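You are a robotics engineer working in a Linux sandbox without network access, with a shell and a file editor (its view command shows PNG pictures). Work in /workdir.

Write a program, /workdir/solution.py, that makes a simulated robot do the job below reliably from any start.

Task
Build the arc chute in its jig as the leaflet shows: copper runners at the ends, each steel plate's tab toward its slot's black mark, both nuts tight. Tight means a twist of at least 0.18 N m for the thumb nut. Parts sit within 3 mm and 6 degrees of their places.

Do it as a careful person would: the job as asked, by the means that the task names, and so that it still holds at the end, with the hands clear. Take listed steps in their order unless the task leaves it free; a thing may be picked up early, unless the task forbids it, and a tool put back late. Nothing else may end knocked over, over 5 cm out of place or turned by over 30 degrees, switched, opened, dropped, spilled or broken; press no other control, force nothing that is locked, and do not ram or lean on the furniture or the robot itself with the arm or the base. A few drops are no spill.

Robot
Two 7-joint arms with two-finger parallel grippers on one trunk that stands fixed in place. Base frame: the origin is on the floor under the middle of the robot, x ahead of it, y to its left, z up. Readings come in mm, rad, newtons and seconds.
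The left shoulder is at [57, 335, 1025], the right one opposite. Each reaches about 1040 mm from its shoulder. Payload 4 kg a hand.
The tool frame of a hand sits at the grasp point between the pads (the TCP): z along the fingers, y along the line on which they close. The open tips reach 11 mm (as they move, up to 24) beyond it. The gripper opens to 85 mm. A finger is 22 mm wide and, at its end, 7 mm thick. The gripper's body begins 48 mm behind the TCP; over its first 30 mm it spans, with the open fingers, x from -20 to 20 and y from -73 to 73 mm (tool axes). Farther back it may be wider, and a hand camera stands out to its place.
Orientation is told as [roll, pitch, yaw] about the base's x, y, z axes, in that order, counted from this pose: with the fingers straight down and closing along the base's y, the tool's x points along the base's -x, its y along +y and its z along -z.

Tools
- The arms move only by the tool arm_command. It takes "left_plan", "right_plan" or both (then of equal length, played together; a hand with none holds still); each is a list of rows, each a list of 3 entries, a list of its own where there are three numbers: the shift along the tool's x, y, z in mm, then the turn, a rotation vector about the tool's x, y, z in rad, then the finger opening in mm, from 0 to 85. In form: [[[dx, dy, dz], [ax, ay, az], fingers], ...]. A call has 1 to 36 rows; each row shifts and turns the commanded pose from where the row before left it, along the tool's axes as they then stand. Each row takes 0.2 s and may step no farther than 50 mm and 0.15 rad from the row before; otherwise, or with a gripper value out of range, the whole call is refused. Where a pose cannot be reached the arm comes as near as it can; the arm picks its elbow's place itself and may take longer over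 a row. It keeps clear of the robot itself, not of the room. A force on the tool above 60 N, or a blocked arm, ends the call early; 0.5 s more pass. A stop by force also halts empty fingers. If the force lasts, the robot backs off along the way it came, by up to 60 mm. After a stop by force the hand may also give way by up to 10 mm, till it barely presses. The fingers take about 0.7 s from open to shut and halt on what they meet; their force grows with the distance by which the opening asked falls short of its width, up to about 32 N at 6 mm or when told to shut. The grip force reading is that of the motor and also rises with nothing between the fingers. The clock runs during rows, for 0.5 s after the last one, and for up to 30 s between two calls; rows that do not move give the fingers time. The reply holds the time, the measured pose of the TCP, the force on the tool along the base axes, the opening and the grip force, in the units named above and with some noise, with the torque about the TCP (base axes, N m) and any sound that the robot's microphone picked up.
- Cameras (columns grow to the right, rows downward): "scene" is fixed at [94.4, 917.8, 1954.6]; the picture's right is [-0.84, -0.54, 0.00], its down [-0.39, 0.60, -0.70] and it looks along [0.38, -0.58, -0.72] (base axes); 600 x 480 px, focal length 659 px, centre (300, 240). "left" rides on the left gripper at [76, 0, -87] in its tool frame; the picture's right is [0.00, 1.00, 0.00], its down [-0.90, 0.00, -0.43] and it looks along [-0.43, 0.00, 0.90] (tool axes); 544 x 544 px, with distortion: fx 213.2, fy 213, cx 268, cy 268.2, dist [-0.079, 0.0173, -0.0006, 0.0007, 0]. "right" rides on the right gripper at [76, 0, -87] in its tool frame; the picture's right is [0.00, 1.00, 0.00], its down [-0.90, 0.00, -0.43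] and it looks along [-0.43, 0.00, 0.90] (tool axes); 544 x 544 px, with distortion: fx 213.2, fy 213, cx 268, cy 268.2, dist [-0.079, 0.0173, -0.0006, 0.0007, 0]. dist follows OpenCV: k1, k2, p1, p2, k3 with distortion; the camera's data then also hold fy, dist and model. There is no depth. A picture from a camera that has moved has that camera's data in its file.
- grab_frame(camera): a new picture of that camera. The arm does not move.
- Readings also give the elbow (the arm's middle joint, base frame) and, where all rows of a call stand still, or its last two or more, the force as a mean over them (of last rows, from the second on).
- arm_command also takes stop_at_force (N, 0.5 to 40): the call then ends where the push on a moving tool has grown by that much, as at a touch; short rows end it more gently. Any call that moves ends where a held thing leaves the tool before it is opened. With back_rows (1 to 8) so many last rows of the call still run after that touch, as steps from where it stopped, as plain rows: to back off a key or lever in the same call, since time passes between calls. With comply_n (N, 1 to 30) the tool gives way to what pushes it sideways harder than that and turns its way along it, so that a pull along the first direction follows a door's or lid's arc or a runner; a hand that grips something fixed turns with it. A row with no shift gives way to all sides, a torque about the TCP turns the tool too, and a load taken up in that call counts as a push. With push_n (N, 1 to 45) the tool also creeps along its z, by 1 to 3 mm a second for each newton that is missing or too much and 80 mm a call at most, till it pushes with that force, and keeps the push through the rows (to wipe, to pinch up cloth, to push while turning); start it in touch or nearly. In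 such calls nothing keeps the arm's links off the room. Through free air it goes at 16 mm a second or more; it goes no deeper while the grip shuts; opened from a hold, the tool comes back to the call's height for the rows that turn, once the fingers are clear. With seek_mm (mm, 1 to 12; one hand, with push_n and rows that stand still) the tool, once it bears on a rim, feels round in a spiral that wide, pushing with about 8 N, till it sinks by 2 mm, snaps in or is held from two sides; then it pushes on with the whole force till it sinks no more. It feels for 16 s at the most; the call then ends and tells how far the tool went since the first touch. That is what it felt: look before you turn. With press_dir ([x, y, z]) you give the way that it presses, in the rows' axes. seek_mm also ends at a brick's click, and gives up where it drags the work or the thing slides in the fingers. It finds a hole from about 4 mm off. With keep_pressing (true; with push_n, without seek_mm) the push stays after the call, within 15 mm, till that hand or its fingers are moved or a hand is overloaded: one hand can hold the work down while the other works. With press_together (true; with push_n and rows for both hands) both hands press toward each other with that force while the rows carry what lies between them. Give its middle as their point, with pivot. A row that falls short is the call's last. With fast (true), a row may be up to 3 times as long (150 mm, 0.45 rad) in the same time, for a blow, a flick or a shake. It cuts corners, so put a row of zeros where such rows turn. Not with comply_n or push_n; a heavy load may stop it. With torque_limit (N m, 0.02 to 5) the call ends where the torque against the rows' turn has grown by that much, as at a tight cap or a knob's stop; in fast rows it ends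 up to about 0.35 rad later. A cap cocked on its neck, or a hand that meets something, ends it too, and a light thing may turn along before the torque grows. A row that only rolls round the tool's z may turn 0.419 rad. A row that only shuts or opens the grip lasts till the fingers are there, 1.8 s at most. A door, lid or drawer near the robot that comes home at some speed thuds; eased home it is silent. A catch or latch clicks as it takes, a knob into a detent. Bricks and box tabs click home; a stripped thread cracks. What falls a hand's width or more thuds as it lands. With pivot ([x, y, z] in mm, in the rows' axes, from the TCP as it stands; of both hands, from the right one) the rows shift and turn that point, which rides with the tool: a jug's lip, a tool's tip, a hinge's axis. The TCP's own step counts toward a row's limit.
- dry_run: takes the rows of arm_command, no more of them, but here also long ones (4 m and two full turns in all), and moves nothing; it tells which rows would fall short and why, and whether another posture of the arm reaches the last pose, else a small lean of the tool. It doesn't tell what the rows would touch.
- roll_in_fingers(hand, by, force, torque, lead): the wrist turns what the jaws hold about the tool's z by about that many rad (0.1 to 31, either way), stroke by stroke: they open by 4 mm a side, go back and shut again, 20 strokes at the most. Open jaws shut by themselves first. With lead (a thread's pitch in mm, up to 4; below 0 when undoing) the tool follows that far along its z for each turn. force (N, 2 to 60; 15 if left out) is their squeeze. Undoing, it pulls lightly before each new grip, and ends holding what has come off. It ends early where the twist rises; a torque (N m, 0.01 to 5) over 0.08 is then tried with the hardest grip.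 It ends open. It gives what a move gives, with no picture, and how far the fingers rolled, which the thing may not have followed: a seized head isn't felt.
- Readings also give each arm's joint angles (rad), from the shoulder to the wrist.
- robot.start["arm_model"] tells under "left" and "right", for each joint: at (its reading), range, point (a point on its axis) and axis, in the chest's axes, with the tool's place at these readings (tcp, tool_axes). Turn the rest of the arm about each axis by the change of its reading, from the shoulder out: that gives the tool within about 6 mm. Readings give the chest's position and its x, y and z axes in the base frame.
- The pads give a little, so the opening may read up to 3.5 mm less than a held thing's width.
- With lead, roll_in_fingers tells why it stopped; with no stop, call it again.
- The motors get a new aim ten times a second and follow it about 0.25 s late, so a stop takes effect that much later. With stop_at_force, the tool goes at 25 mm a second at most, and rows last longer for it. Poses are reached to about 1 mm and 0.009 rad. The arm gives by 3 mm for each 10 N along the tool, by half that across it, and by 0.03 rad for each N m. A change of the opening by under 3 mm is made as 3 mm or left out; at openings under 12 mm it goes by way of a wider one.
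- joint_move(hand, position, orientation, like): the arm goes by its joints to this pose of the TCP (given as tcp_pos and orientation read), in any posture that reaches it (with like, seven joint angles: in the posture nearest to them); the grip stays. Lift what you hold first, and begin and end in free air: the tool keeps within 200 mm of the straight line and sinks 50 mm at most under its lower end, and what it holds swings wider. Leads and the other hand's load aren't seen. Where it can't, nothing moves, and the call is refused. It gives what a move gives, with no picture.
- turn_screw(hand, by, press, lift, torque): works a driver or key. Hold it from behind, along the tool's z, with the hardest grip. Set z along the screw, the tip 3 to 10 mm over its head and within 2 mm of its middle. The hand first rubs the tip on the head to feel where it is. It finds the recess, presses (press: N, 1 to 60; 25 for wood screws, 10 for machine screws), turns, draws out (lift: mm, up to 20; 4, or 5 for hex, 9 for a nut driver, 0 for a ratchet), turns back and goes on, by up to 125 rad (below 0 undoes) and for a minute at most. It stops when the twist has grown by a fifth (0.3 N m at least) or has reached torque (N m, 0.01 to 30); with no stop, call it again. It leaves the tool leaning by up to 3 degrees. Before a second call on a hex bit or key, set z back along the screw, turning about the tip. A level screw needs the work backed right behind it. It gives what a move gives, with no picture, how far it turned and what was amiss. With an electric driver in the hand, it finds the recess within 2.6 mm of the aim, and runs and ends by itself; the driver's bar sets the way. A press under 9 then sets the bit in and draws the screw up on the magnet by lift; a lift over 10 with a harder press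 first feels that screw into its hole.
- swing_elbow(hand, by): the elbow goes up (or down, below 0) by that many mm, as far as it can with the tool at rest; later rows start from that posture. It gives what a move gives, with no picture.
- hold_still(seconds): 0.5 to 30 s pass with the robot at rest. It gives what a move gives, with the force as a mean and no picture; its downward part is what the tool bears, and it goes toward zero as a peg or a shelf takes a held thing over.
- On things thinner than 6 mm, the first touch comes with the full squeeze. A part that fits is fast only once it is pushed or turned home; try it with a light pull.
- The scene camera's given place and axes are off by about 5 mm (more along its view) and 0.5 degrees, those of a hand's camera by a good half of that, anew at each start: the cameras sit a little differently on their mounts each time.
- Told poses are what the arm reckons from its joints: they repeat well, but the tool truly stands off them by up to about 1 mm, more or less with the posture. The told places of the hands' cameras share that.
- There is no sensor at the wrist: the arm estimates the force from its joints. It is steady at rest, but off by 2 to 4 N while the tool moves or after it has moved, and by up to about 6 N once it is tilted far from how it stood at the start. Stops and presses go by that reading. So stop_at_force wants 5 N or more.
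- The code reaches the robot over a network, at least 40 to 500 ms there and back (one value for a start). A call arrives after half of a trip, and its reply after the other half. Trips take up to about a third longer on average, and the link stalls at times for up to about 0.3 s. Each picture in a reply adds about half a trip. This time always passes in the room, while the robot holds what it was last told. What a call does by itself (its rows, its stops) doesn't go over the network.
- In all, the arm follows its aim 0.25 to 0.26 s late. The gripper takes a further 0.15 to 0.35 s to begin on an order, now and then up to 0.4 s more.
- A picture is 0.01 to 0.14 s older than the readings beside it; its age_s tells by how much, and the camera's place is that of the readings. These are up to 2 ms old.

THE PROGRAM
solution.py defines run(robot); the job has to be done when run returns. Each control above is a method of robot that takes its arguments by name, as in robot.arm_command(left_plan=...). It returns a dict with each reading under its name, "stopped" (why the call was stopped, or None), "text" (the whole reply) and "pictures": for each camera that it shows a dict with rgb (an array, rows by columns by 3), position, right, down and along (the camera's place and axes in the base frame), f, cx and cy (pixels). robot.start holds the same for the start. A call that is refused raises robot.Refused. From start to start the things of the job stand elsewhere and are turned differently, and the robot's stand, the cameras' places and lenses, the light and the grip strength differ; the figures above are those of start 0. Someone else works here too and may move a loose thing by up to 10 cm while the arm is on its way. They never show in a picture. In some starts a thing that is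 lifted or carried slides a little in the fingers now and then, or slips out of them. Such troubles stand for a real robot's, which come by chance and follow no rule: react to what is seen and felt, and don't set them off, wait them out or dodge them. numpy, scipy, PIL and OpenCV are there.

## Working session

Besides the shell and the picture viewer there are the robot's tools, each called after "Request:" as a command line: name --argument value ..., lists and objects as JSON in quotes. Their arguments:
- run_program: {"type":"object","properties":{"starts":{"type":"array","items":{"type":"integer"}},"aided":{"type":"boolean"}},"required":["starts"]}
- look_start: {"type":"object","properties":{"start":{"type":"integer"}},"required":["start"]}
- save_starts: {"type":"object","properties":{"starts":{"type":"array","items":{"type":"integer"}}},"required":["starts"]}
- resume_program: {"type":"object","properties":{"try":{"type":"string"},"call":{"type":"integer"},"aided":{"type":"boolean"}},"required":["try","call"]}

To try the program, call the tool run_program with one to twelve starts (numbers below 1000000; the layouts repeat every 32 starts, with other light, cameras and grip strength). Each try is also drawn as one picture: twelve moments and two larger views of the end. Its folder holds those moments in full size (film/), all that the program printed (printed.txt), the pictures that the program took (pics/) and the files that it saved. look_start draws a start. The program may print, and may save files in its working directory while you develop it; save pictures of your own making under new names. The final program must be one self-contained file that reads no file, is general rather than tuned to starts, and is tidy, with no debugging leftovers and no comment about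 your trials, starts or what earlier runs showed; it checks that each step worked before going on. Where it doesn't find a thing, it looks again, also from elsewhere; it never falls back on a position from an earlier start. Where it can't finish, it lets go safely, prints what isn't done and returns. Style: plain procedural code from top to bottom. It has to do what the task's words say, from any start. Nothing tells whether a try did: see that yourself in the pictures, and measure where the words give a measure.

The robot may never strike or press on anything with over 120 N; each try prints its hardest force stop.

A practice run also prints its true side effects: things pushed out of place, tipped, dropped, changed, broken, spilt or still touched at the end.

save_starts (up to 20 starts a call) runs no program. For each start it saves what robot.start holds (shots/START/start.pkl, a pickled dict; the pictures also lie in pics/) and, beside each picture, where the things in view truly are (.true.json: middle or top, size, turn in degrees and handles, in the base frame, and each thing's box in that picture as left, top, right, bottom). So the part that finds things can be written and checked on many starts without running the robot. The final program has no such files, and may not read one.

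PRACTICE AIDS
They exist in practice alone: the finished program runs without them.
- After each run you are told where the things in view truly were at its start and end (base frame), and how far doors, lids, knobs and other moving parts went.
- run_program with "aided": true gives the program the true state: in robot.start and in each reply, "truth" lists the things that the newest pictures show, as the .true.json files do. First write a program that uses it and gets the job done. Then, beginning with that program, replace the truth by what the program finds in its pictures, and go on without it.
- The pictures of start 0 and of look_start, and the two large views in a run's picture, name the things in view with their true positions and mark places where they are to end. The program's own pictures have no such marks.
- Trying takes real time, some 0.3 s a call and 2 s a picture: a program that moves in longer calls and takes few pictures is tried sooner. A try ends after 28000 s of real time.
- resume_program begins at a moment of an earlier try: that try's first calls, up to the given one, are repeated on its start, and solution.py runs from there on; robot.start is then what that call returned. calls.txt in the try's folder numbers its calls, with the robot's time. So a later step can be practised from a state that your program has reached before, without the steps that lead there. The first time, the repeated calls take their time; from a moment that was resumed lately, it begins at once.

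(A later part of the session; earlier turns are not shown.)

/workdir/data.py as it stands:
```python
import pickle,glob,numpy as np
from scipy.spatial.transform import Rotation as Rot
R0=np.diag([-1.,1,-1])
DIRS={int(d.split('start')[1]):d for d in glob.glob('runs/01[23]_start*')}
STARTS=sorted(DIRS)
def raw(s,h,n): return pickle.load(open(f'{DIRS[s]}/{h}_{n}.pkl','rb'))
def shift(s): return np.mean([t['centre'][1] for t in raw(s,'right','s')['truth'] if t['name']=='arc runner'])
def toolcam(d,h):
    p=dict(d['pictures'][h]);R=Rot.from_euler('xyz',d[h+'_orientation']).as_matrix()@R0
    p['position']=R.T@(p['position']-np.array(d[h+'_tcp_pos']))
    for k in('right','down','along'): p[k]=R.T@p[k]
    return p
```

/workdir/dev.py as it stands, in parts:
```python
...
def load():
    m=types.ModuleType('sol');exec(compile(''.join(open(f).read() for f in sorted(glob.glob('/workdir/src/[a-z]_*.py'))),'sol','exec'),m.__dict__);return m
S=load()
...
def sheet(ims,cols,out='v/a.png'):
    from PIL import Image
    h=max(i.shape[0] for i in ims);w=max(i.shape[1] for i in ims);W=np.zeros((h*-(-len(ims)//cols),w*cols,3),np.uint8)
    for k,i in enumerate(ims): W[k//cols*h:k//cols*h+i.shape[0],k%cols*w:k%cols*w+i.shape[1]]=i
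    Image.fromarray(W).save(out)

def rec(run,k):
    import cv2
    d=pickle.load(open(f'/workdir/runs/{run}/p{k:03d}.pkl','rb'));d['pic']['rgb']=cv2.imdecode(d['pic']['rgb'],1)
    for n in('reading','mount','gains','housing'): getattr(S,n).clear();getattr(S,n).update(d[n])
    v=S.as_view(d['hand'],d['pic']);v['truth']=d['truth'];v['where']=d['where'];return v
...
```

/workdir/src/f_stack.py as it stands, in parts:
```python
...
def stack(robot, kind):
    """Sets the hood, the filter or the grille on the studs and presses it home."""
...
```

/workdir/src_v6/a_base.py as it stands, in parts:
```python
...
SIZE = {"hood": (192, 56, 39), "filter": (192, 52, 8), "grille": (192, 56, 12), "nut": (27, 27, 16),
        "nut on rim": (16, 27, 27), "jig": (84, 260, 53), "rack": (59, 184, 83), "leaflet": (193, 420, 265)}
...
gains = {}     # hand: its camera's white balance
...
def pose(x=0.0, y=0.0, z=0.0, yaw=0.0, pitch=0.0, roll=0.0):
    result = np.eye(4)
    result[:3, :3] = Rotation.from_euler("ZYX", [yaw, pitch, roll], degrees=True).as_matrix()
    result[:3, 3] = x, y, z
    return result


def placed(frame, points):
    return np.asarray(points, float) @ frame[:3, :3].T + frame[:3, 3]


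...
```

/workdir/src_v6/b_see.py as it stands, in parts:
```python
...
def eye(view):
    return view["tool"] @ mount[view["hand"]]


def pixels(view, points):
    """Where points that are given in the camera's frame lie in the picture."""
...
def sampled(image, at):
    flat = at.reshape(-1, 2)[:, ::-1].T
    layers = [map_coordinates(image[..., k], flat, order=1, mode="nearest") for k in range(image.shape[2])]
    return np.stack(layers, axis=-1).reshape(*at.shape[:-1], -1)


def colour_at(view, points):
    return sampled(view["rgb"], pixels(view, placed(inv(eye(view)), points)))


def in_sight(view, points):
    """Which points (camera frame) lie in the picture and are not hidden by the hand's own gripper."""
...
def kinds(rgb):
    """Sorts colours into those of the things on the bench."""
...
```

Request:
run_program --starts '[1000,1001,1002,1003,1004,1005,1006,1007,1008,1009,1010,1011]'

```text
start 1000: the program ran to its end; ended at 1578 s after 587 calls; force stops 0; side effects: none; picture: runs/042_start1000/film.png
truly, at the start (base frame, mm): arc runner middle [750.0, 345.0, 784.0], turned -90.0 degrees; splitter plate middle [750.0, 323.0, 784.0], turned -90.0 degrees; splitter plate middle [750.0, 301.0, 784.0], turned -90.0 degrees; splitter plate middle [750.0, 281.0, 784.0], turned -90.0 degrees; splitter plate middle [750.0, 259.0, 784.0], turned -90.0 degrees; splitter plate middle [750.0, 237.0, 784.0], turned -90.0 degrees; splitter plate middle [750.0, 215.0, 784.0], turned -90.0 degrees; splitter plate middle [750.0, -213.0, 784.0], turned -90.0 degrees; splitter plate middle [750.0, -235.0, 784.0], turned -90.0 degrees; splitter plate middle [750.0, -257.0, 784.0], turned -90.0 degrees; splitter plate middle [750.0,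 -281.0, 784.0], turned -90.0 degrees; splitter plate middle [750.0, -301.0, 784.0], turned -90.0 degrees; splitter plate middle [750.0, -325.0, 784.0], turned -90.0 degrees; arc runner middle [750.0, -345.0, 784.0], turned -90.0 degrees; chute hood middle [651.0, 320.0, 759.0], turned -72.0 degrees; flame filter middle [608.0, -430.0, 744.0], turned -52.0 degrees
truly, at the end (base frame, mm): chute hood middle [725.0, 0.0, 812.0], turned -90.0 degrees; flame filter middle [724.0, 0.0, 836.0], turned 90.0 degrees; vent grille middle [725.0, -1.0, 846.0], turned 90.0 degrees; thumb nut middle [725.0, -84.0, 860.0], turned -33.0 degrees; thumb nut middle [725.0, 82.0, 860.0], turned -114.0 degrees
The arc chute is built and both nuts are tight.

start 1001: the program ran to its end; ended at 1407 s after 584 calls; force stops 0; side effects: none; picture: runs/042_start1001/film.png
truly, at the start (base frame, mm): arc runner middle [750.0, 345.0, 784.0], turned -90.0 degrees; splitter plate middle [750.0, 323.0, 784.0], turned -90.0 degrees; splitter plate middle [750.0, 301.0, 784.0], turned -90.0 degrees; splitter plate middle [750.0, 281.0, 784.0], turned -90.0 degrees; splitter plate middle [750.0, 259.0, 784.0], turned -90.0 degrees; splitter plate middle [750.0, 237.0, 784.0], turned -90.0 degrees; splitter plate middle [750.0, 215.0, 784.0], turned -90.0 degrees; splitter plate middle [750.0, -213.0, 784.0], turned -90.0 degrees; splitter plate middle [750.0, -235.0, 784.0], turned -90.0 degrees; splitter plate middle [750.0, -257.0, 784.0], turned -90.0 degrees; splitter plate middle [750.0, -281.0, 784.0], turned -90.0 degrees; splitter plate middle [750.0, -301.0, 784.0], turned -90.0 degrees; splitter plate middle [750.0, -325.0, 784.0], turned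 -90.0 degrees; arc runner middle [750.0, -345.0, 784.0], turned -90.0 degrees; chute hood middle [602.0, 214.0, 759.0], turned -94.0 degrees; flame filter middle [551.0, -287.0, 744.0], turned 64.0 degrees
truly, at the end (base frame, mm): chute hood middle [725.0, 0.0, 812.0], turned -90.0 degrees; flame filter middle [726.0, 0.0, 836.0], turned 90.0 degrees; vent grille middle [724.0, 0.0, 846.0], turned -90.0 degrees; thumb nut middle [725.0, 83.0, 860.0], turned -69.0 degrees; thumb nut middle [725.0, -83.0, 860.0], turned 69.0 degrees
The arc chute is built and both nuts are tight.

start 1002: the program ran to its end; ended at 1660 s after 700 calls; force stops 0; side effects: none; picture: runs/042_start1002/film.png
truly, at the start (base frame, mm): arc runner middle [750.0, 395.0, 784.0], turned -90.0 degrees; splitter plate middle [750.0, 373.0, 784.0], turned -90.0 degrees; splitter plate middle [750.0, 351.0, 784.0], turned -90.0 degrees; splitter plate middle [750.0, 331.0, 784.0], turned -90.0 degrees; splitter plate middle [750.0, 309.0, 784.0], turned -90.0 degrees; splitter plate middle [750.0, 287.0, 784.0], turned -90.0 degrees; splitter plate middle [750.0, 265.0, 784.0], turned -90.0 degrees; splitter plate middle [750.0, -163.0, 784.0], turned -90.0 degrees; splitter plate middle [750.0, -185.0, 784.0], turned -90.0 degrees; splitter plate middle [750.0, -207.0, 784.0], turned -90.0 degrees; splitter plate middle [750.0, -231.0, 784.0], turned -90.0 degrees; splitter plate middle [750.0, -251.0, 784.0], turned -90.0 degrees; splitter plate middle [750.0, -275.0, 784.0], turned -90.0 degrees; arc runner middle [750.0, -295.0, 784.0], turned -90.0 degrees; chute hood middle [599.0, 283.0, 759.0], turned -51.0 degrees; flame filter middle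 [529.0, -216.0, 744.0], turned 101.0 degrees
truly, at the end (base frame, mm): chute hood middle [725.0, 50.0, 812.0], turned -90.0 degrees; flame filter middle [725.0, 50.0, 836.0], turned 90.0 degrees; vent grille middle [724.0, 50.0, 846.0], turned -90.0 degrees; thumb nut middle [725.0, 133.0, 860.0], turned 104.0 degrees; thumb nut middle [725.0, -33.0, 860.0], turned 87.0 degrees
The arc chute is built and both nuts are tight.

start 1003: the program ran to its end; ended at 1710 s after 635 calls; force stops 0; side effects: none; picture: runs/042_start1003/film.png
truly, at the start (base frame, mm): arc runner middle [750.0, 345.0, 784.0], turned -90.0 degrees; splitter plate middle [750.0, 323.0, 784.0], turned -90.0 degrees; splitter plate middle [750.0, 301.0, 784.0], turned -90.0 degrees; splitter plate middle [750.0, 281.0, 784.0], turned -90.0 degrees; splitter plate middle [750.0, 259.0, 784.0], turned -90.0 degrees; splitter plate middle [750.0, 237.0, 784.0], turned -90.0 degrees; splitter plate middle [750.0, 215.0, 784.0], turned -90.0 degrees; splitter plate middle [750.0, -213.0, 784.0], turned -90.0 degrees; splitter plate middle [750.0, -235.0, 784.0], turned -90.0 degrees; splitter plate middle [750.0, -257.0, 784.0], turned -90.0 degrees; splitter plate middle [750.0, -281.0, 784.0], turned -90.0 degrees; splitter plate middle [750.0, -301.0, 784.0], turned -90.0 degrees; splitter plate middle [750.0, -325.0, 784.0], turned -90.0 degrees; arc runner middle [750.0, -345.0, 784.0], turned -90.0 degrees; chute hood middle [555.0, 149.0, 759.0], turned 116.0 degrees; flame filter middle [622.0, -308.0, 744.0], turned -59.0 degrees
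truly, at the end (base frame, mm): chute hood middle [725.0, 0.0, 812.0], turned 90.0 degrees; flame filter middle [725.0, -1.0, 836.0], turned 90.0 degrees; vent grille middle [725.0, 0.0, 846.0], turned 90.0 degrees; thumb nut middle [725.0, 83.0, 860.0], turned -72.0 degrees; thumb nut middle [725.0, -83.0, 860.0], turned 71.0 degrees
The arc chute is built and both nuts are tight.

start 1004: the program ran to its end; ended at 1469 s after 572 calls; force stops 0; side effects: none; picture: runs/042_start1004/film.png
truly, at the start (base frame, mm): arc runner middle [750.0, 295.0, 784.0], turned -90.0 degrees; splitter plate middle [750.0, 273.0, 784.0], turned -90.0 degrees; splitter plate middle [750.0, 251.0, 784.0], turned -90.0 degrees; splitter plate middle [750.0, 231.0, 784.0], turned -90.0 degrees; splitter plate middle [750.0, 209.0, 784.0], turned -90.0 degrees; splitter plate middle [750.0, 187.0, 784.0], turned -90.0 degrees; splitter plate middle [750.0, 165.0, 784.0], turned -90.0 degrees; splitter plate middle [750.0, -263.0, 784.0], turned -90.0 degrees; splitter plate middle [750.0, -285.0, 784.0], turned -90.0 degrees; splitter plate middle [750.0, -307.0, 784.0], turned -90.0 degrees; splitter plate middle [750.0, -331.0, 784.0], turned -90.0 degrees; splitter plate middle [750.0, -351.0, 784.0], turned -90.0 degrees; splitter plate middle [750.0, -375.0, 784.0], turned -90.0 degrees; arc runner middle [750.0, -395.0, 784.0], turned -90.0 degrees; chute hood middle [610.0, 221.0, 759.0], turned 84.0 degrees; flame filter middle [592.0, -328.0, 744.0], turned 134.0 degrees
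truly, at the end (base frame, mm): chute hood middle [725.0, -50.0, 812.0], turned 90.0 degrees; flame filter middle [725.0, -50.0, 836.0], turned -90.0 degrees; vent grille middle [725.0, -50.0, 846.0], turned 90.0 degrees; thumb nut middle [725.0, 33.0, 860.0], turned 179.0 degrees; thumb nut middle [725.0, -133.0, 860.0], turned 39.0 degrees
The arc chute is built and both nuts are tight.

start 1005: the program ran to its end; ended at 1003 s after 451 calls; force stops 0; side effects: none; picture: runs/042_start1005/film.png
truly, at the start (base frame, mm): arc runner middle [750.0, 395.0, 784.0], turned -90.0 degrees; splitter plate middle [750.0, 373.0, 784.0], turned -90.0 degrees; splitter plate middle [750.0, 351.0, 784.0], turned -90.0 degrees; splitter plate middle [750.0, 331.0, 784.0], turned -90.0 degrees; splitter plate middle [750.0, 309.0, 784.0], turned -90.0 degrees; splitter plate middle [750.0, 287.0, 784.0], turned -90.0 degrees; splitter plate middle [750.0, 265.0, 784.0], turned -90.0 degrees; splitter plate middle [750.0, -163.0, 784.0], turned -90.0 degrees; splitter plate middle [750.0, -185.0, 784.0], turned -90.0 degrees; splitter plate middle [750.0, -207.0, 784.0], turned -90.0 degrees; splitter plate middle [750.0, -231.0, 784.0], turned -90.0 degrees; splitter plate middle [750.0, -251.0, 784.0], turned -90.0 degrees; splitter plate middle [750.0, -275.0, 784.0], turned -90.0 degrees; arc runner middle [750.0, -295.0, 784.0], turned -90.0 degrees; chute hood middle [617.0, 361.0, 759.0], turned 88.0 degrees; flame filter middle [600.0, -143.0, 744.0], turned -18.0 degrees
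truly, at the end (base frame, mm): chute hood middle [726.0, 49.0, 812.0], turned -90.0 degrees; flame filter middle [725.0, 50.0, 836.0], turned 90.0 degrees; vent grille middle [725.0, 50.0, 846.0], turned -90.0 degrees; thumb nut middle [661.0, 567.0, 748.0], turned -62.0 degrees; thumb nut middle [725.0, 133.0, 866.0], turned 72.0 degrees
Stopped because the nut could not be found or picked up. Not done: nuts.

start 1006: the program ran to its end; ended at 1875 s after 695 calls; force stops 0; side effects: none; picture: runs/042_start1006/film.png
truly, at the start (base frame, mm): arc runner middle [750.0, 345.0, 784.0], turned -90.0 degrees; splitter plate middle [750.0, 323.0, 784.0], turned -90.0 degrees; splitter plate middle [750.0, 301.0, 784.0], turned -90.0 degrees; splitter plate middle [750.0, 281.0, 784.0], turned -90.0 degrees; splitter plate middle [750.0, 259.0, 784.0], turned -90.0 degrees; splitter plate middle [750.0, 237.0, 784.0], turned -90.0 degrees; splitter plate middle [750.0, 215.0, 784.0], turned -90.0 degrees; splitter plate middle [750.0, -213.0, 784.0], turned -90.0 degrees; splitter plate middle [750.0, -235.0, 784.0], turned -90.0 degrees; splitter plate middle [750.0, -257.0, 784.0], turned -90.0 degrees; splitter plate middle [750.0, -281.0, 784.0], turned -90.0 degrees; splitter plate middle [750.0, -301.0, 784.0], turned -90.0 degrees; splitter plate middle [750.0, -325.0, 784.0], turned -90.0 degrees; arc runner middle [750.0, -345.0, 784.0], turned -90.0 degrees; chute hood middle [587.0, 254.0, 759.0], turned -50.0 degrees; flame filter middle [614.0, -266.0, 744.0], turned 90.0 degrees
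truly, at the end (base frame, mm): chute hood middle [725.0, -1.0, 812.0], turned -90.0 degrees; flame filter middle [724.0, 0.0, 836.0], turned 90.0 degrees; vent grille middle [724.0, -1.0, 846.0], turned 90.0 degrees; thumb nut middle [725.0, -84.0, 860.0], turned 152.0 degrees; thumb nut middle [725.0, 82.0, 860.0], turned 105.0 degrees
The arc chute is built and both nuts are tight.

start 1007: the program ran to its end; ended at 1581 s after 651 calls; force stops 0; side effects: none; picture: runs/042_start1007/film.png
truly, at the start (base frame, mm): arc runner middle [750.0, 295.0, 784.0], turned -90.0 degrees; splitter plate middle [750.0, 273.0, 784.0], turned -90.0 degrees; splitter plate middle [750.0, 251.0, 784.0], turned -90.0 degrees; splitter plate middle [750.0, 231.0, 784.0], turned -90.0 degrees; splitter plate middle [750.0, 209.0, 784.0], turned -90.0 degrees; splitter plate middle [750.0, 187.0, 784.0], turned -90.0 degrees; splitter plate middle [750.0, 165.0, 784.0], turned -90.0 degrees; splitter plate middle [750.0, -263.0, 784.0], turned -90.0 degrees; splitter plate middle [750.0, -285.0, 784.0], turned -90.0 degrees; splitter plate middle [750.0, -307.0, 784.0], turned -90.0 degrees; splitter plate middle [750.0, -331.0, 784.0], turned -90.0 degrees; splitter plate middle [750.0, -351.0, 784.0], turned -90.0 degrees; splitter plate middle [750.0, -375.0, 784.0], turned -90.0 degrees; arc runner middle [750.0, -395.0, 784.0], turned -90.0 degrees; chute hood middle [601.0, 143.0, 759.0], turned 28.0 degrees; flame filter middle [582.0, -233.0, 744.0], turned -23.0 degrees
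truly, at the end (base frame, mm): chute hood middle [726.0, -50.0, 812.0], turned -90.0 degrees; flame filter middle [725.0, -50.0, 836.0], turned 90.0 degrees; vent grille middle [725.0, -51.0, 846.0], turned -90.0 degrees; thumb nut middle [725.0, 33.0, 860.0], turned -64.0 degrees; thumb nut middle [725.0, -133.0, 860.0], turned -99.0 degrees
The arc chute is built and both nuts are tight.

start 1008: the program ran to its end; ended at 1610 s after 582 calls; force stops 0; side effects: none; picture: runs/042_start1008/film.png
truly, at the start (base frame, mm): arc runner middle [750.0, 295.0, 784.0], turned -90.0 degrees; splitter plate middle [750.0, 273.0, 784.0], turned -90.0 degrees; splitter plate middle [750.0, 251.0, 784.0], turned -90.0 degrees; splitter plate middle [750.0, 231.0, 784.0], turned -90.0 degrees; splitter plate middle [750.0, 209.0, 784.0], turned -90.0 degrees; splitter plate middle [750.0, 187.0, 784.0], turned -90.0 degrees; splitter plate middle [750.0, 165.0, 784.0], turned -90.0 degrees; splitter plate middle [750.0, -263.0, 784.0], turned -90.0 degrees; splitter plate middle [750.0, -285.0, 784.0], turned -90.0 degrees; splitter plate middle [750.0, -307.0, 784.0], turned -90.0 degrees; splitter plate middle [750.0, -331.0, 784.0], turned -90.0 degrees; splitter plate middle [750.0, -351.0, 784.0], turned -90.0 degrees; splitter plate middle [750.0, -375.0, 784.0], turned -90.0 degrees; arc runner middle [750.0, -395.0, 784.0], turned -90.0 degrees; chute hood middle [586.0, 170.0, 759.0], turned 172.0 degrees; flame filter middle [558.0, -386.0, 744.0], turned -111.0 degrees
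truly, at the end (base frame, mm): chute hood middle [725.0, -50.0, 812.0], turned 90.0 degrees; flame filter middle [724.0, -50.0, 836.0], turned -90.0 degrees; vent grille middle [725.0, -51.0, 846.0], turned -90.0 degrees; thumb nut middle [725.0, 33.0, 860.0], turned 26.0 degrees; thumb nut middle [725.0, -133.0, 860.0], turned -26.0 degrees
The arc chute is built and both nuts are tight.

start 1009: the program ran to its end; ended at 1592 s after 668 calls; force stops 0; side effects: none; picture: runs/042_start1009/film.png
truly, at the start (base frame, mm): arc runner middle [750.0, 245.0, 784.0], turned -90.0 degrees; splitter plate middle [750.0, 223.0, 784.0], turned -90.0 degrees; splitter plate middle [750.0, 201.0, 784.0], turned -90.0 degrees; splitter plate middle [750.0, 181.0, 784.0], turned -90.0 degrees; splitter plate middle [750.0, 159.0, 784.0], turned -90.0 degrees; splitter plate middle [750.0, 137.0, 784.0], turned -90.0 degrees; splitter plate middle [750.0, 115.0, 784.0], turned -90.0 degrees; splitter plate middle [750.0, -313.0, 784.0], turned -90.0 degrees; splitter plate middle [750.0, -335.0, 784.0], turned -90.0 degrees; splitter plate middle [750.0, -357.0, 784.0], turned -90.0 degrees; splitter plate middle [750.0, -381.0, 784.0], turned -90.0 degrees; splitter plate middle [750.0, -401.0, 784.0], turned -90.0 degrees; splitter plate middle [750.0, -425.0, 784.0], turned -90.0 degrees; arc runner middle [750.0, -445.0, 784.0], turned -90.0 degrees; chute hood middle [662.0, 213.0, 759.0], turned -93.0 degrees; flame filter middle [629.0, -339.0, 744.0], turned -98.0 degrees
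truly, at the end (base frame, mm): chute hood middle [724.0, -101.0, 812.0], turned -90.0 degrees; flame filter middle [725.0, -100.0, 836.0], turned -90.0 degrees; vent grille middle [725.0, -100.0, 846.0], turned -90.0 degrees; thumb nut middle [725.0, -17.0, 860.0], turned -120.0 degrees; thumb nut middle [725.0, -183.0, 860.0], turned 126.0 degrees
The arc chute is built and both nuts are tight.

start 1010: the program ran to its end; ended at 1405 s after 585 calls; force stops 0; side effects: none; picture: runs/042_start1010/film.png
truly, at the start (base frame, mm): arc runner middle [750.0, 395.0, 784.0], turned -90.0 degrees; splitter plate middle [750.0, 373.0, 784.0], turned -90.0 degrees; splitter plate middle [750.0, 351.0, 784.0], turned -90.0 degrees; splitter plate middle [750.0, 331.0, 784.0], turned -90.0 degrees; splitter plate middle [750.0, 309.0, 784.0], turned -90.0 degrees; splitter plate middle [750.0, 287.0, 784.0], turned -90.0 degrees; splitter plate middle [750.0, 265.0, 784.0], turned -90.0 degrees; splitter plate middle [750.0, -163.0, 784.0], turned -90.0 degrees; splitter plate middle [750.0, -185.0, 784.0], turned -90.0 degrees; splitter plate middle [750.0, -207.0, 784.0], turned -90.0 degrees; splitter plate middle [750.0, -231.0, 784.0], turned -90.0 degrees; splitter plate middle [750.0, -251.0, 784.0], turned -90.0 degrees; splitter plate middle [750.0, -275.0, 784.0], turned -90.0 degrees; arc runner middle [750.0, -295.0, 784.0], turned -90.0 degrees; chute hood middle [566.0, 323.0, 759.0], turned 102.0 degrees; flame filter middle [631.0, -156.0, 744.0], turned 98.0 degrees
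truly, at the end (base frame, mm): chute hood middle [724.0, 50.0, 812.0], turned 90.0 degrees; flame filter middle [726.0, 50.0, 836.0], turned 90.0 degrees; vent grille middle [724.0, 50.0, 846.0], turned -90.0 degrees; thumb nut middle [725.0, 133.0, 860.0], turned 0.0 degrees; thumb nut middle [725.0, -33.0, 860.0], turned -136.0 degrees
The arc chute is built and both nuts are tight.

start 1011: the program ran to its end; ended at 1643 s after 584 calls; force stops 0; side effects: none; picture: runs/042_start1011/film.png
truly, at the start (base frame, mm): arc runner middle [750.0, 345.0, 784.0], turned -90.0 degrees; splitter plate middle [750.0, 323.0, 784.0], turned -90.0 degrees; splitter plate middle [750.0, 301.0, 784.0], turned -90.0 degrees; splitter plate middle [750.0, 281.0, 784.0], turned -90.0 degrees; splitter plate middle [750.0, 259.0, 784.0], turned -90.0 degrees; splitter plate middle [750.0, 237.0, 784.0], turned -90.0 degrees; splitter plate middle [750.0, 215.0, 784.0], turned -90.0 degrees; splitter plate middle [750.0, -213.0, 784.0], turned -90.0 degrees; splitter plate middle [750.0, -235.0, 784.0], turned -90.0 degrees; splitter plate middle [750.0, -257.0, 784.0], turned -90.0 degrees; splitter plate middle [750.0, -281.0, 784.0], turned -90.0 degrees; splitter plate middle [750.0, -301.0, 784.0], turned -90.0 degrees; splitter plate middle [750.0, -325.0, 784.0], turned -90.0 degrees; arc runner middle [750.0, -345.0, 784.0], turned -90.0 degrees; chute hood middle [728.0, 483.0, 759.0], turned 152.0 degrees; flame filter middle [607.0, -279.0, 744.0], turned -44.0 degrees
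truly, at the end (base frame, mm): chute hood middle [725.0, 0.0, 812.0], turned 90.0 degrees; flame filter middle [725.0, 0.0, 836.0], turned 90.0 degrees; vent grille middle [725.0, -1.0, 846.0], turned -90.0 degrees; thumb nut middle [725.0, 83.0, 860.0], turned 30.0 degrees; thumb nut middle [725.0, -83.0, 860.0], turned 175.0 degrees
The arc chute is built and both nuts are tight.
```

```bash
cd /workdir; ls runs/042_start1005 runs/042_start1005/pics | head -40; ls runs/042_start1005/pics | wc -l; tail -75 runs/042_start1005/calls.txt | cut -c1-150; cat runs/042_start1005/printed.txt
```

```text
runs/042_start1005:
calls.txt
film
film.png
pics
printed.txt
solution.py

runs/042_start1005/pics:
000_left.json
000_left.png
000_right.json
000_right.png
000_scene.json
000_scene.png
009_left.json
009_left.png
010_right.json
010_right.png
013_left.json
013_left.png
015_left.json
015_left.png
018_left.json
018_left.png
021_left.json
021_left.png
025_right.json
025_right.png
027_right.json
027_right.png
030_right.json
030_right.png
034_right.json
034_right.png
045_left.json
045_left.png
067_right.json
067_right.png
093_right.json
162
377 834.6 s arm_command
378 837.3 s arm_command
379 838.4 s arm_command
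380 840.0 s arm_command
381 843.1 s arm_command
382 843.2 s grab_frame
383 845.6 s arm_command
384 848.0 s arm_command
385 849.9 s arm_command
386 850.0 s grab_frame
387 851.6 s arm_command
388 856.3 s arm_command
389 857.1 s arm_command
390 859.9 s arm_command
391 860.1 s grab_frame
392 861.7 s arm_command
393 865.1 s arm_command
394 866.4 s arm_command
395 867.8 s arm_command
396 867.9 s grab_frame
397 870.9 s arm_command
398 876.1 s arm_command
399 876.3 s grab_frame
400 876.5 s grab_frame
401 882.1 s arm_command
402 883.5 s arm_command
403 883.7 s grab_frame
404 883.9 s grab_frame
405 890.9 s arm_command
406 893.7 s arm_command
407 893.9 s grab_frame
408 894.1 s grab_frame
409 901.7 s arm_command
410 904.9 s arm_command
411 905.0 s grab_frame
412 905.3 s grab_frame
413 914.0 s arm_command
414 917.0 s arm_command
415 917.1 s grab_frame
416 921.3 s arm_command
417 922.1 s arm_command
418 924.2 s joint_move
419 925.7 s arm_command
420 925.8 s grab_frame
421 926.0 s grab_frame
422 933.1 s arm_command
423 935.9 s arm_command
424 936.0 s grab_frame
425 936.2 s grab_frame
426 943.2 s arm_command
427 946.0 s arm_command
428 946.1 s grab_frame
429 946.4 s grab_frame
430 954.1 s arm_command
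431 957.3 s arm_command
432 957.5 s grab_frame
433 957.7 s grab_frame
434 966.5 s arm_command
435 969.1 s arm_command
436 969.3 s grab_frame
437 973.5 s arm_command
438 974.5 s arm_command
439 975.3 s arm_command
440 977.3 s joint_move
441 978.8 s arm_command
442 978.9 s grab_frame
443 979.1 s grab_frame
444 986.1 s arm_command
445 988.9 s arm_command
446 989.1 s grab_frame
447 989.4 s grab_frame
448 997.2 s arm_command
449 998.1 s arm_command
450 1000.2 s joint_move
451 1003.0 s arm_command
Stopped because the nut could not be found or picked up. Not done: nuts.
```

View /workdir/runs/042_start1005/film.png

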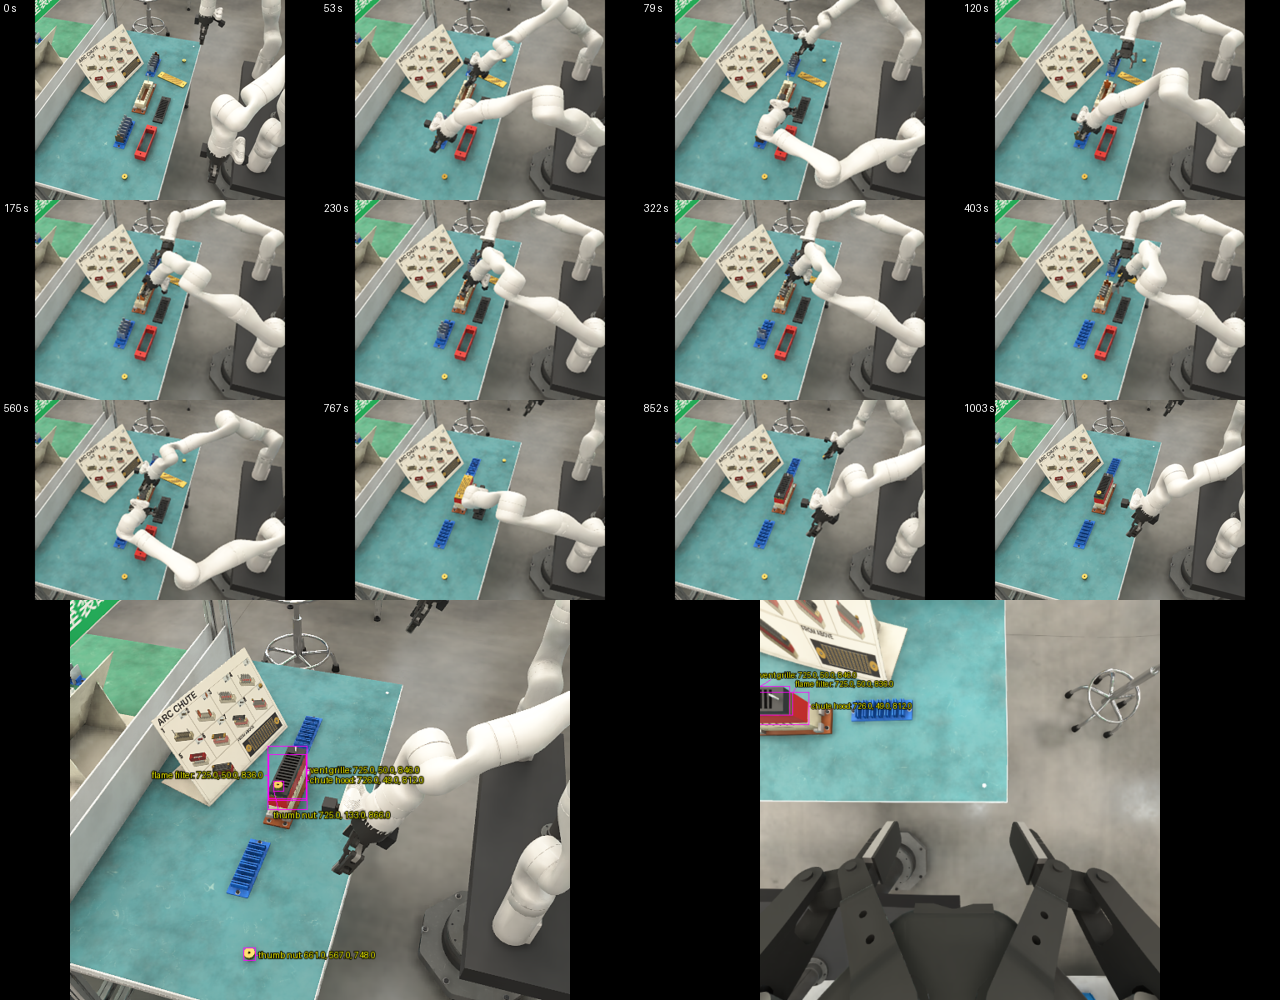

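```bash
cd /workdir; ls runs/042_start1005/pics | grep png | tail -26 | tr '\n' ' '; cat runs/042_start1005/pics/399_left.json; cat > t6.py <<'E'
from dev import *
import json,cv2
from PIL import Image
ims=[]
for n in ('009_left','399_left','403_left','407_left','411_left','415_left'):
    try: j=json.load(open(f'runs/042_start1005/pics/{n}.json'))
    except Exception as e: print(n,e);continue
    rgb=np.array(Image.open(f'runs/042_start1005/pics/{n}.png').convert('RGB'));ims.append(rgb)
sheet(ims,3)
E
python3 t6.py
```

```text
431_right.png 435_right.png 441_right.png 446_right.png 449_left.png 450_right.png 453_left.png 454_right.png 457_left.png 458_right.png 462_left.png 463_right.png 466_left.png 471_left.png 472_right.png 475_left.png 476_right.png 479_left.png 480_right.png 484_left.png 485_right.png 488_left.png 494_left.png 495_right.png 498_left.png 499_right.png 399_left [Errno 2] No such file or directory: 'runs/042_start1005/pics/399_left.json'
403_left [Errno 2] No such file or directory: 'runs/042_start1005/pics/403_left.json'
415_left [Errno 2] No such file or directory: 'runs/042_start1005/pics/415_left.json'cat: runs/042_start1005/pics/399_left.json: No such file or directory
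```

View /workdir/v/a.png

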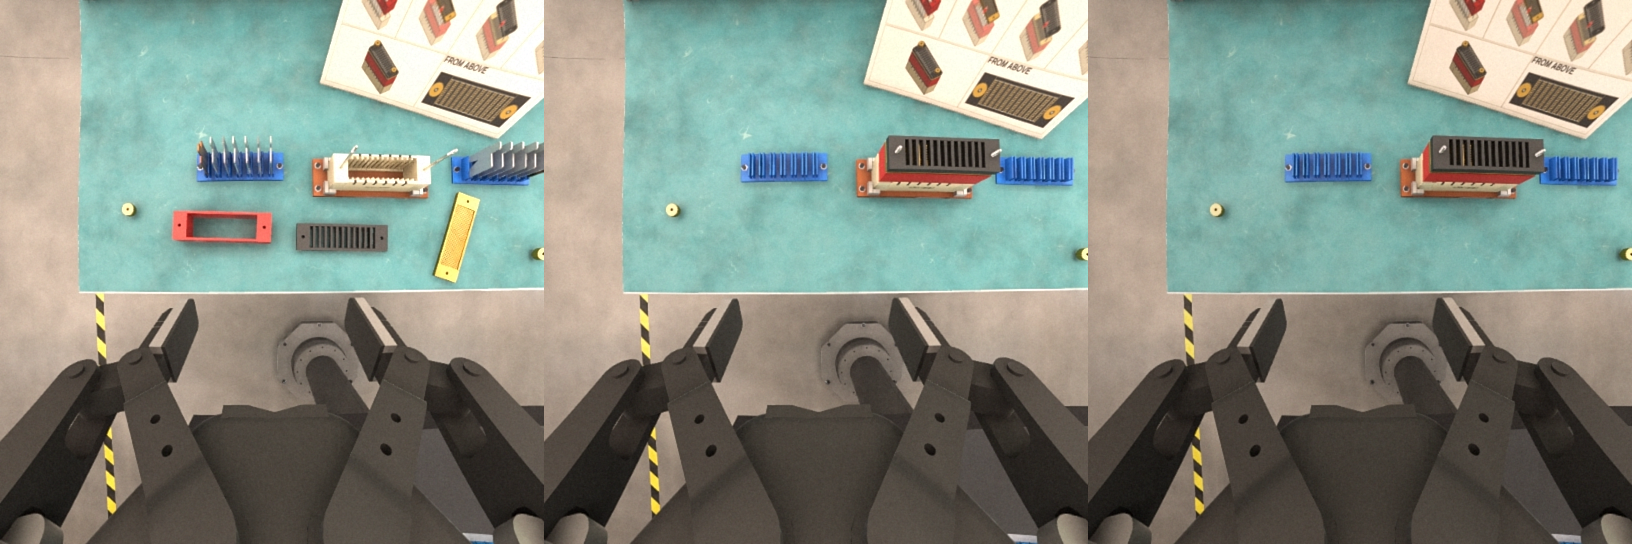

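```bash
cd /workdir; cat > t6.py <<'E'
from dev import *
import json,cv2
from PIL import Image
D='runs/042_start1005/pics/'
def ld(n): return np.array(Image.open(D+n+'.png').convert('RGB')).astype(np.float32),json.load(open(D+n+'.json'))
def proj(j,p):
    R=np.array([j['right'],j['down'],j['along']]);return S.pixels(j,R@(np.array(p)-j['position']))
for h,ns in(('left',['009','449','453','457','462','466','471']),('right',['010','450'])):
  for n in ns:
    rgb,j=ld(n+'_'+h)
    if n==ns[0]:
        red,green,blue=np.moveaxis(rgb,2,0);bench=(red < 0.78 * green) & (abs(blue - green) < 0.2 * green) & (green > 50);g=np.float32([95,150,150])/np.median(rgb[bench],axis=0);print(h,'gain',g, list(j)[:20])
    x,y=np.mgrid[-10:11:2,-10:11:2];m=(np.hypot(x,y)>5)&(np.hypot(x,y)<11)
    at=proj2=np.array([proj(j,(661+a,567+b,756)) for a,b in zip(x[m],y[m])])
    if at.min()<0 or at.max()>543: continue
    c=S.sampled(rgb,at);k=c*g
    print(n,np.median(c,0),np.median(k,0),'warm',np.median(k[:,0]/k[:,1]),'cool',np.percentile(k[:,2]/k[:,1],[10,50,90]),S.kinds(k)['nut'].mean())
E
python3 t6.py; cat data.py | head -30; ls shots | wc -l
```

```text
left gain [0.66 0.75 0.79] ['position', 'right', 'down', 'along', 'f', 'cx', 'cy', 'fy', 'dist', 'model', 'age_s']
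009 [255.   254.66 197.48] [168.23 191.95 156.73] warm 0.8757675 cool [0.8  0.82 0.84] 0.0
449 [246.65 230.62 175.14] [162.72 173.84 139.  ] warm 0.94037294 cool [0.78 0.8  0.81] 0.0
453 [251.55 234.7  181.07] [165.95 176.91 143.71] warm 0.9382626 cool [0.79 0.81 0.82] 0.0
457 [244.64 228.62 174.66] [161.4  172.33 138.62] warm 0.9401983 cool [0.79 0.81 0.84] 0.0
462 [254.43 239.21 181.61] [167.86 180.31 144.14] warm 0.92615473 cool [0.79 0.8  0.84] 0.0
471 [254.64 244.36 184.26] [167.99 184.19 146.24] warm 0.9090849 cool [0.77 0.79 0.82] 0.0
right gain [0.73 0.75 0.76] ['position', 'right', 'down', 'along', 'f', 'cx', 'cy', 'fy', 'dist', 'model', 'age_s']
import pickle,glob,numpy as np
from scipy.spatial.transform import Rotation as Rot
R0=np.diag([-1.,1,-1])
DIRS={int(d.split('start')[1]):d for d in glob.glob('runs/01[23]_start*')}
STARTS=sorted(DIRS)
def raw(s,h,n): return pickle.load(open(f'{DIRS[s]}/{h}_{n}.pkl','rb'))
def shift(s): return np.mean([t['centre'][1] for t in raw(s,'right','s')['truth'] if t['name']=='arc runner'])
def toolcam(d,h):
    p=dict(d['pictures'][h]);R=Rot.from_euler('xyz',d[h+'_orientation']).as_matrix()@R0
    p['position']=R.T@(p['position']-np.array(d[h+'_tcp_pos']))
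    for k in('right','down','along'): p[k]=R.T@p[k]
    return p
32
```

```bash
cd /workdir; ls runs | cut -d_ -f1 | uniq -c | tr '\n' ' '; echo; du -sh runs; nproc; cat > t7.py <<'E'
from dev import *
import cv2,os
from multiprocessing import Pool
S._F['echo']=0
def one(d):
    run=d.split('/')[-1];out=[]
    if not os.path.exists(d+'/log.txt'): return out
    for l in open(d+'/log.txt'):
        w=l.split()
        if len(w)>4 and w[1]=='PIC' and 'survey' in w[4]:
            try: v=rec(run,int(w[2][1:]))
            except Exception as e: continue
            for t in v['truth'] or []:
                c=np.array(t['centre'],float)
                if t['name']=='thumb nut' and abs(c[2]-748)<1.5:
                    x,y=np.mgrid[-10:11:2,-10:11:2];m=(np.hypot(x,y)>5)&(np.hypot(x,y)<10)
                    P=np.stack([c[0]+x[m],c[1]+y[m],756+0*x[m]],1);loc=S.placed(S.inv(S.eye(v)),P)
                    if not S.in_sight(v,loc).all() or np.linalg.norm(loc[0])>560: continue
                    k=S.colour_at(v,P)
                    out.append((run,int(w[2][1:]),v['hand'],*c[:2],np.linalg.norm(loc[0]),np.median(k[:,1]),np.median(k[:,0]/k[:,1]),np.median(k[:,2]/k[:,1]),S.kinds(k)['nut'].mean()))
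    return out
ds=sorted(glob.glob('runs/0[23]*_start*')+glob.glob('runs/04[01]_start*'))
with Pool(4) as p: R=sum(p.map(one,ds),[])
pickle.dump(R,open('v/nutcol.pkl','wb'))
A=np.array([r[5:] for r in R]);print(len(R),len({r[0] for r in R}))
print(np.percentile(A,[0,1,5,25,50,75,95,99,100],axis=0))
for r in sorted(R,key=lambda r:r[-1])[:40]: print(r[:3],np.array(r[3:]))
E
time python3 t7.py
```

```text
      1 003       1 004       1 005       1 006       1 007       1 008       1 009       1 010       1 011      12 012      12 013       2 014       1 015       1 016      12 017       2 018      12 019       1 020       7 021       1 022       1 023       2 024       2 025      12 026       1 027       1 028       1 029       1 030       1 031       6 032       1 033       1 034       1 035       1 036       1 037       1 038      12 039      10 040       8 041      12 042 
7.0G	runs
2
16 3
[[437.39 167.47   1.09   0.45   1.  ]
 [437.39 168.     1.09   0.46   1.  ]
 [437.39 170.11   1.1    0.46   1.  ]
 [438.26 191.61   1.13   0.48   1.  ]
 [456.96 206.67   1.14   0.51   1.  ]
 [480.07 222.97   1.21   0.51   1.  ]
 [491.21 229.14   1.22   0.52   1.  ]
 [491.35 229.14   1.23   0.53   1.  ]
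 [491.38 229.14   1.23   0.53   1.  ]]
('034_start101', 0, 'left') [673.   351.   457.2  229.14   1.13   0.51   1.  ]
('034_start101', 1, 'right') [ 721.   -439.    490.84  181.03    1.22    0.46    1.  ]
('034_start101', 2, 'left') [673.   351.   457.18 215.48   1.13   0.51   1.  ]
('034_start101', 3, 'right') [ 721.   -439.    491.38  200.09    1.21    0.46    1.  ]
('035_start101', 0, 'left') [673.   351.   457.2  229.14   1.13   0.51   1.  ]
('035_start101', 1, 'right') [ 721.   -439.    490.84  181.03    1.22    0.46    1.  ]
('035_start101', 2, 'left') [673.   351.   456.74 223.45   1.13   0.51   1.  ]
('035_start101', 3, 'right') [ 721.   -439.    491.15  167.47    1.22    0.45    1.  ]
('040_start125', 169, 'left') [539.   289.   438.3  195.13   1.14   0.51   1.  ]
('040_start125', 171, 'left') [539.   289.   438.4  222.84   1.1    0.52   1.  ]
('040_start125', 175, 'left') [539.   289.   437.39 200.83   1.14   0.51   1.  ]
('040_start125', 177, 'left') [539.   289.   437.39 209.55   1.14   0.51   1.  ]
('040_start125', 182, 'left') [539.   289.   437.96 203.79   1.14   0.51   1.  ]
('040_start125', 184, 'left') [539.   289.   438.14 223.37   1.09   0.52   1.  ]
('040_start125', 189, 'left') [668.   124.   476.48 170.99   1.23   0.48   1.  ]
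('040_start125', 194, 'left') [619.   189.   450.47 214.14   1.11   0.53   1.  ]
real	0m8.986s
user	0m13.683s
sys	0m0.790s
```

```bash
cd /workdir; grep PIC runs/039_start110/log.txt 2>/dev/null | head -5; ls -d runs/039*; grep PIC runs/040_start125/log.txt | sed -n '1,3p;168,172p'; grep -h "find nut" runs/039*/log.txt | awk '{print $NF}' | sort -n | awk '{a[NR]=$1} END{print NR, a[1],a[2],a[3],a[int(NR/20)],a[int(NR/4)],a[int(NR/2)],a[NR]}'
```

```text
7 PIC p000 left prepare>survey
8 PIC p001 right prepare>survey
10 PIC p002 left prepare><genexpr>>study
12 PIC p003 left prepare><genexpr>>study
14 PIC p004 left prepare><genexpr>>study
runs/039_start106
runs/039_start107
runs/039_start108
runs/039_start109
runs/039_start110
runs/039_start111
runs/039_start112
runs/039_start113
runs/039_start114
runs/039_start115
runs/039_start116
runs/039_start117
7 PIC p000 left prepare>survey
8 PIC p001 right prepare>survey
11 PIC p002 left prepare><genexpr>>study
817 PIC p167 right stack>bring>bring>take>grasp
821 PIC p168 right stack>bring>bring>thread
832 PIC p169 left stack>survey
833 PIC p170 right stack>survey
836 PIC p171 left stack>bring>bring>take>survey
151 0.94 0.95 0.97 0.97 1.00 1.00 1.00
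```

```bash
cd /workdir; cat > t7.py <<'E'
from dev import *
import cv2,os,re
from multiprocessing import Pool
S._F['echo']=0
def spots(kind):
    if kind=='nut':
        x,y=np.mgrid[-10:11:2,-10:11:2];m=(np.hypot(x,y)>5)&(np.hypot(x,y)<10);return np.stack([x[m],y[m],16+0*x[m]],1)
    return np.array([(s*x,y,S.SIZE[kind][2]) for s in(1,-1) for x in(78,84,90) for y in(-20,-14,14,20)])
def one(d):
    run=d.split('/')[-1];out=[];last={}
    if not os.path.exists(d+'/log.txt'): return out
    for l in open(d+'/log.txt'):
        w=l.split()
        if len(w)>4 and w[1]=='PIC' and 'survey' in w[4]: last[w[3]]=int(w[2][1:])
        m=re.match(r'# find (nut|hood|filter|grille) <(\S+) (\S+) (\S+) \| (\S+) .*> (\S+)',l)
        if m and len(last)==2 and float(m.group(4))<741:
            kind=m.group(1);F=S.pose(*map(float,m.groups()[1:5]));h='left' if F[1,3]>0 else 'right'
            try: v=rec(run,last[h])
            except Exception: continue
            P=S.placed(F,spots(kind));loc=S.placed(S.inv(S.eye(v)),P)
            if not S.in_sight(v,loc).all(): continue
            k=S.colour_at(v,P)
            out.append((kind,run,last[h],h,*F[:2,3],float(m.group(6)),np.median(k[:,1]),np.median(k[:,0]/k[:,1]),np.median(k[:,2]/k[:,1]),S.kinds(k)[kind].mean()))
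    return out
ds=sorted(glob.glob('runs/0[23]*_start*')+glob.glob('runs/04[01]_start*'))
with Pool(2) as p: R=sum(p.map(one,ds),[])
pickle.dump(R,open('v/nutcol.pkl','wb'))
for kind in('nut','filter','hood','grille'):
    Q=[r for r in R if r[0]==kind];A=np.array([r[6:] for r in Q]);print(kind,len(Q),len({r[1] for r in Q}))
    print(np.percentile(A,[0,1,5,50,95,99,100],axis=0).T)
    seen=set()
    for r in sorted(Q,key=lambda r:r[6]):
        if r[1] not in seen and len(seen)<7: seen.add(r[1]);print('  ',r[1:4],np.array(r[4:]))
E
time python3 t7.py
```

```text
nut 1311 67
[[  0.44   0.67   0.95   1.     1.     1.     1.  ]
 [149.32 157.08 168.79 212.32 252.83 267.23 287.86]
 [  0.91   0.93   0.97   1.11   1.22   1.24   1.25]
 [  0.44   0.45   0.46   0.52   0.67   0.7    0.71]
 [  0.35   0.64   1.     1.     1.     1.     1.  ]]
   ('025_start8', 73, 'left') [580.   472.5    0.44 231.82   0.95   0.71   0.42]
   ('026_start45', 49, 'left') [660.   562.5    0.44 210.28   0.96   0.71   0.35]
   ('026_start55', 15, 'left') [695.   575.     0.44 197.65   0.95   0.71   0.38]
   ('041_start135', 44, 'left') [687.5  410.     0.53 222.67   0.92   0.71   0.46]
   ('032_start102', 0, 'left') [570.   417.5    0.61 209.85   0.96   0.7    0.62]
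   ('024_start8', 25, 'left') [580.   472.5    0.64 231.69   0.95   0.7    0.46]
   ('026_start46', 24, 'left') [562.5  420.     0.67 246.25   0.98   0.62   1.  ]
filter 490 62
[[  0.46   0.59   0.72   0.94   0.98   0.98   1.  ]
 [ 76.91 153.03 184.49 210.33 245.51 257.75 262.76]
 [  0.79   0.93   0.97   1.12   1.23   1.24   1.25]
 [  0.43   0.43   0.44   0.51   0.63   0.66   0.75]
 [  0.     0.5    0.58   1.     1.     1.     1.  ]]
   ('039_start113', 42, 'right') [780.   -80.     0.46 156.4    1.22   0.49   1.  ]
   ('026_start49', 51, 'right') [780.   -82.5    0.5  162.73   1.15   0.51   1.  ]
   ('041_start134', 157, 'right') [ 637.5  -167.5     0.54  122.57    0.79    0.71    0.46]
   ('026_start52', 39, 'right') [ 672.5  -242.5     0.67  196.24    1.18    0.47    1.  ]
   ('026_start55', 46, 'right') [ 565.   -255.      0.67  216.06    0.98    0.75    0.  ]
   ('032_start105', 110, 'right') [630.    -2.5    0.67 209.61   1.08   0.5    0.96]
   ('041_start131', 174, 'right') [ 647.5  -235.      0.7   206.37    1.15    0.5     0.58]
hood 411 62
[[ 0.51  0.54  0.55  0.69  0.81  0.82  0.84]
 [26.97 43.97 55.64 80.22 91.57 94.14 99.12]
 [ 2.06  2.28  2.33  2.82  3.11  3.26  4.14]
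 [  nan   nan   nan   nan   nan   nan   nan]
 [ 0.92  0.96  0.96  1.    1.    1.    1.  ]]
   ('032_start105', 82, 'left') [587.5   20.     0.51  28.35   4.02   0.92   1.  ]
   ('026_start55', 27, 'left') [605.   255.     0.52  82.46   2.27   0.93   1.  ]
   ('040_start125', 55, 'left') [827.5  437.5    0.53  50.     2.89   0.95   0.96]
   ('021_start2', 0, 'left') [665.   520.     0.56  43.84   3.26   0.93   0.96]
   ('039_start115', 0, 'left') [722.5  470.     0.56  70.02   2.74   0.95   0.96]
   ('026_start47', 38, 'left') [600.   142.5    0.57  80.74   2.86   0.93   1.  ]
   ('041_start130', 10, 'left') [665.   515.     0.57  48.55   3.22   0.93   1.  ]
grille 566 66
[[ 0.44  0.5   0.57  0.85  0.94  0.96  0.97]
 [56.48 65.63 69.6  78.54 87.08 91.85 98.48]
 [ 0.96  0.96  0.97  0.99  1.01  1.02  1.03]
 [ 0.92  0.95  0.96  0.97  0.98  0.98  0.99]
 [ 0.42  0.54  0.96  1.    1.    1.    1.  ]]
   ('026_start49', 56, 'right') [785.   -82.5    0.44  61.52   0.98   0.96   0.96]
   ('039_start113', 49, 'right') [ 782.5  -100.      0.45   71.09    1.02    0.95    0.46]
   ('024_start26', 34, 'right') [820.   -90.     0.48  66.33   0.98   0.98   0.75]
   ('040_start127', 138, 'right') [ 580.   -160.      0.49   78.76    1.02    0.92    0.54]
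   ('032_start101', 53, 'right') [655.    -2.5    0.53  67.9    1.01   0.96   1.  ]
   ('032_start102', 70, 'right') [582.5  -42.5    0.54  85.08   0.97   0.97   0.54]
   ('033_start101', 1, 'right') [655.    -2.5    0.54  81.32   1.01   0.96   1.  ]/workdir/t7.py:23: RuntimeWarning: divide by zero encountered in divide
  out.append((kind,run,last[h],h,*F[:2,3],float(m.group(6)),np.median(k[:,1]),np.median(k[:,0]/k[:,1]),np.median(k[:,2]/k[:,1]),S.kinds(k)[kind].mean()))
/workdir/t7.py:23: RuntimeWarning: invalid value encountered in divide
  out.append((kind,run,last[h],h,*F[:2,3],float(m.group(6)),np.median(k[:,1]),np.median(k[:,0]/k[:,1]),np.median(k[:,2]/k[:,1]),S.kinds(k)[kind].mean()))

real	0m14.339s
user	0m24.941s
sys	0m0.486s
```

```bash
cd /workdir; cat > t8.py <<'E'
from dev import *
import cv2,os,re
S._F['echo']=0
R=[]
for d in sorted(glob.glob('runs/026_start*')+glob.glob('runs/03[29]_start*')+glob.glob('runs/04[01]_start*')):
    run=d.split('/')[-1]
    m=re.search(r'# find leaflet <(\S+) (\S+) (\S+) \| (\S+)',open(d+'/log.txt').read())
    try: H=dict(pickle.load(open(d+'/p012.pkl','rb'))['housing'])['left']
    except Exception: continue
    for k in(0,1):
        v=rec(run,k)
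        P=S.placed(H,[(x,s*y,53) for s in(1,-1) for x in(-18,-12,12,18) for y in(78,84,88)])
        c=S.colour_at(v,P);row=[np.median(c[:,1]),np.median(c[:,0]/c[:,1]),np.median(c[:,2]/c[:,1])]
        L=S.pose(*map(float,m.groups()));P=S.placed(L,[(x,y,1) for x in(-92,-88) for y in range(-190,191,10)])
        ok=S.in_sight(v,S.placed(S.inv(S.eye(v)),P));c=S.colour_at(v,P)[ok]
        R.append(row+[np.median(c[:,1]),np.median(c[:,0]/c[:,1]),np.median(c[:,2]/c[:,1])]+list(S.gains[v['hand']]))
R=np.array(R);print(len(R));print(np.nanpercentile(R,[0,2,10,50,90,98,100],axis=0).T)
E
python3 t8.py
```

```text
96
[[198.81 204.09 214.79 239.95 248.05 250.38 252.79]
 [  0.91   0.94   0.96   1.02   1.05   1.06   1.06]
 [  0.83   0.84   0.84   0.87   0.94   0.97   1.  ]
 [115.32 130.21 164.48 178.57 185.74 190.52 195.47]
 [  0.76   0.91   0.97   1.     1.02   1.03   1.03]
 [  0.9    0.9    0.9    0.92   0.93   0.94   0.98]
 [  0.73   0.77   0.84   0.99   1.12   1.19   1.27]
 [  0.78   0.8    0.85   1.     1.09   1.19   1.28]
 [  0.75   0.78   0.85   0.99   1.12   1.2    1.36]]
```

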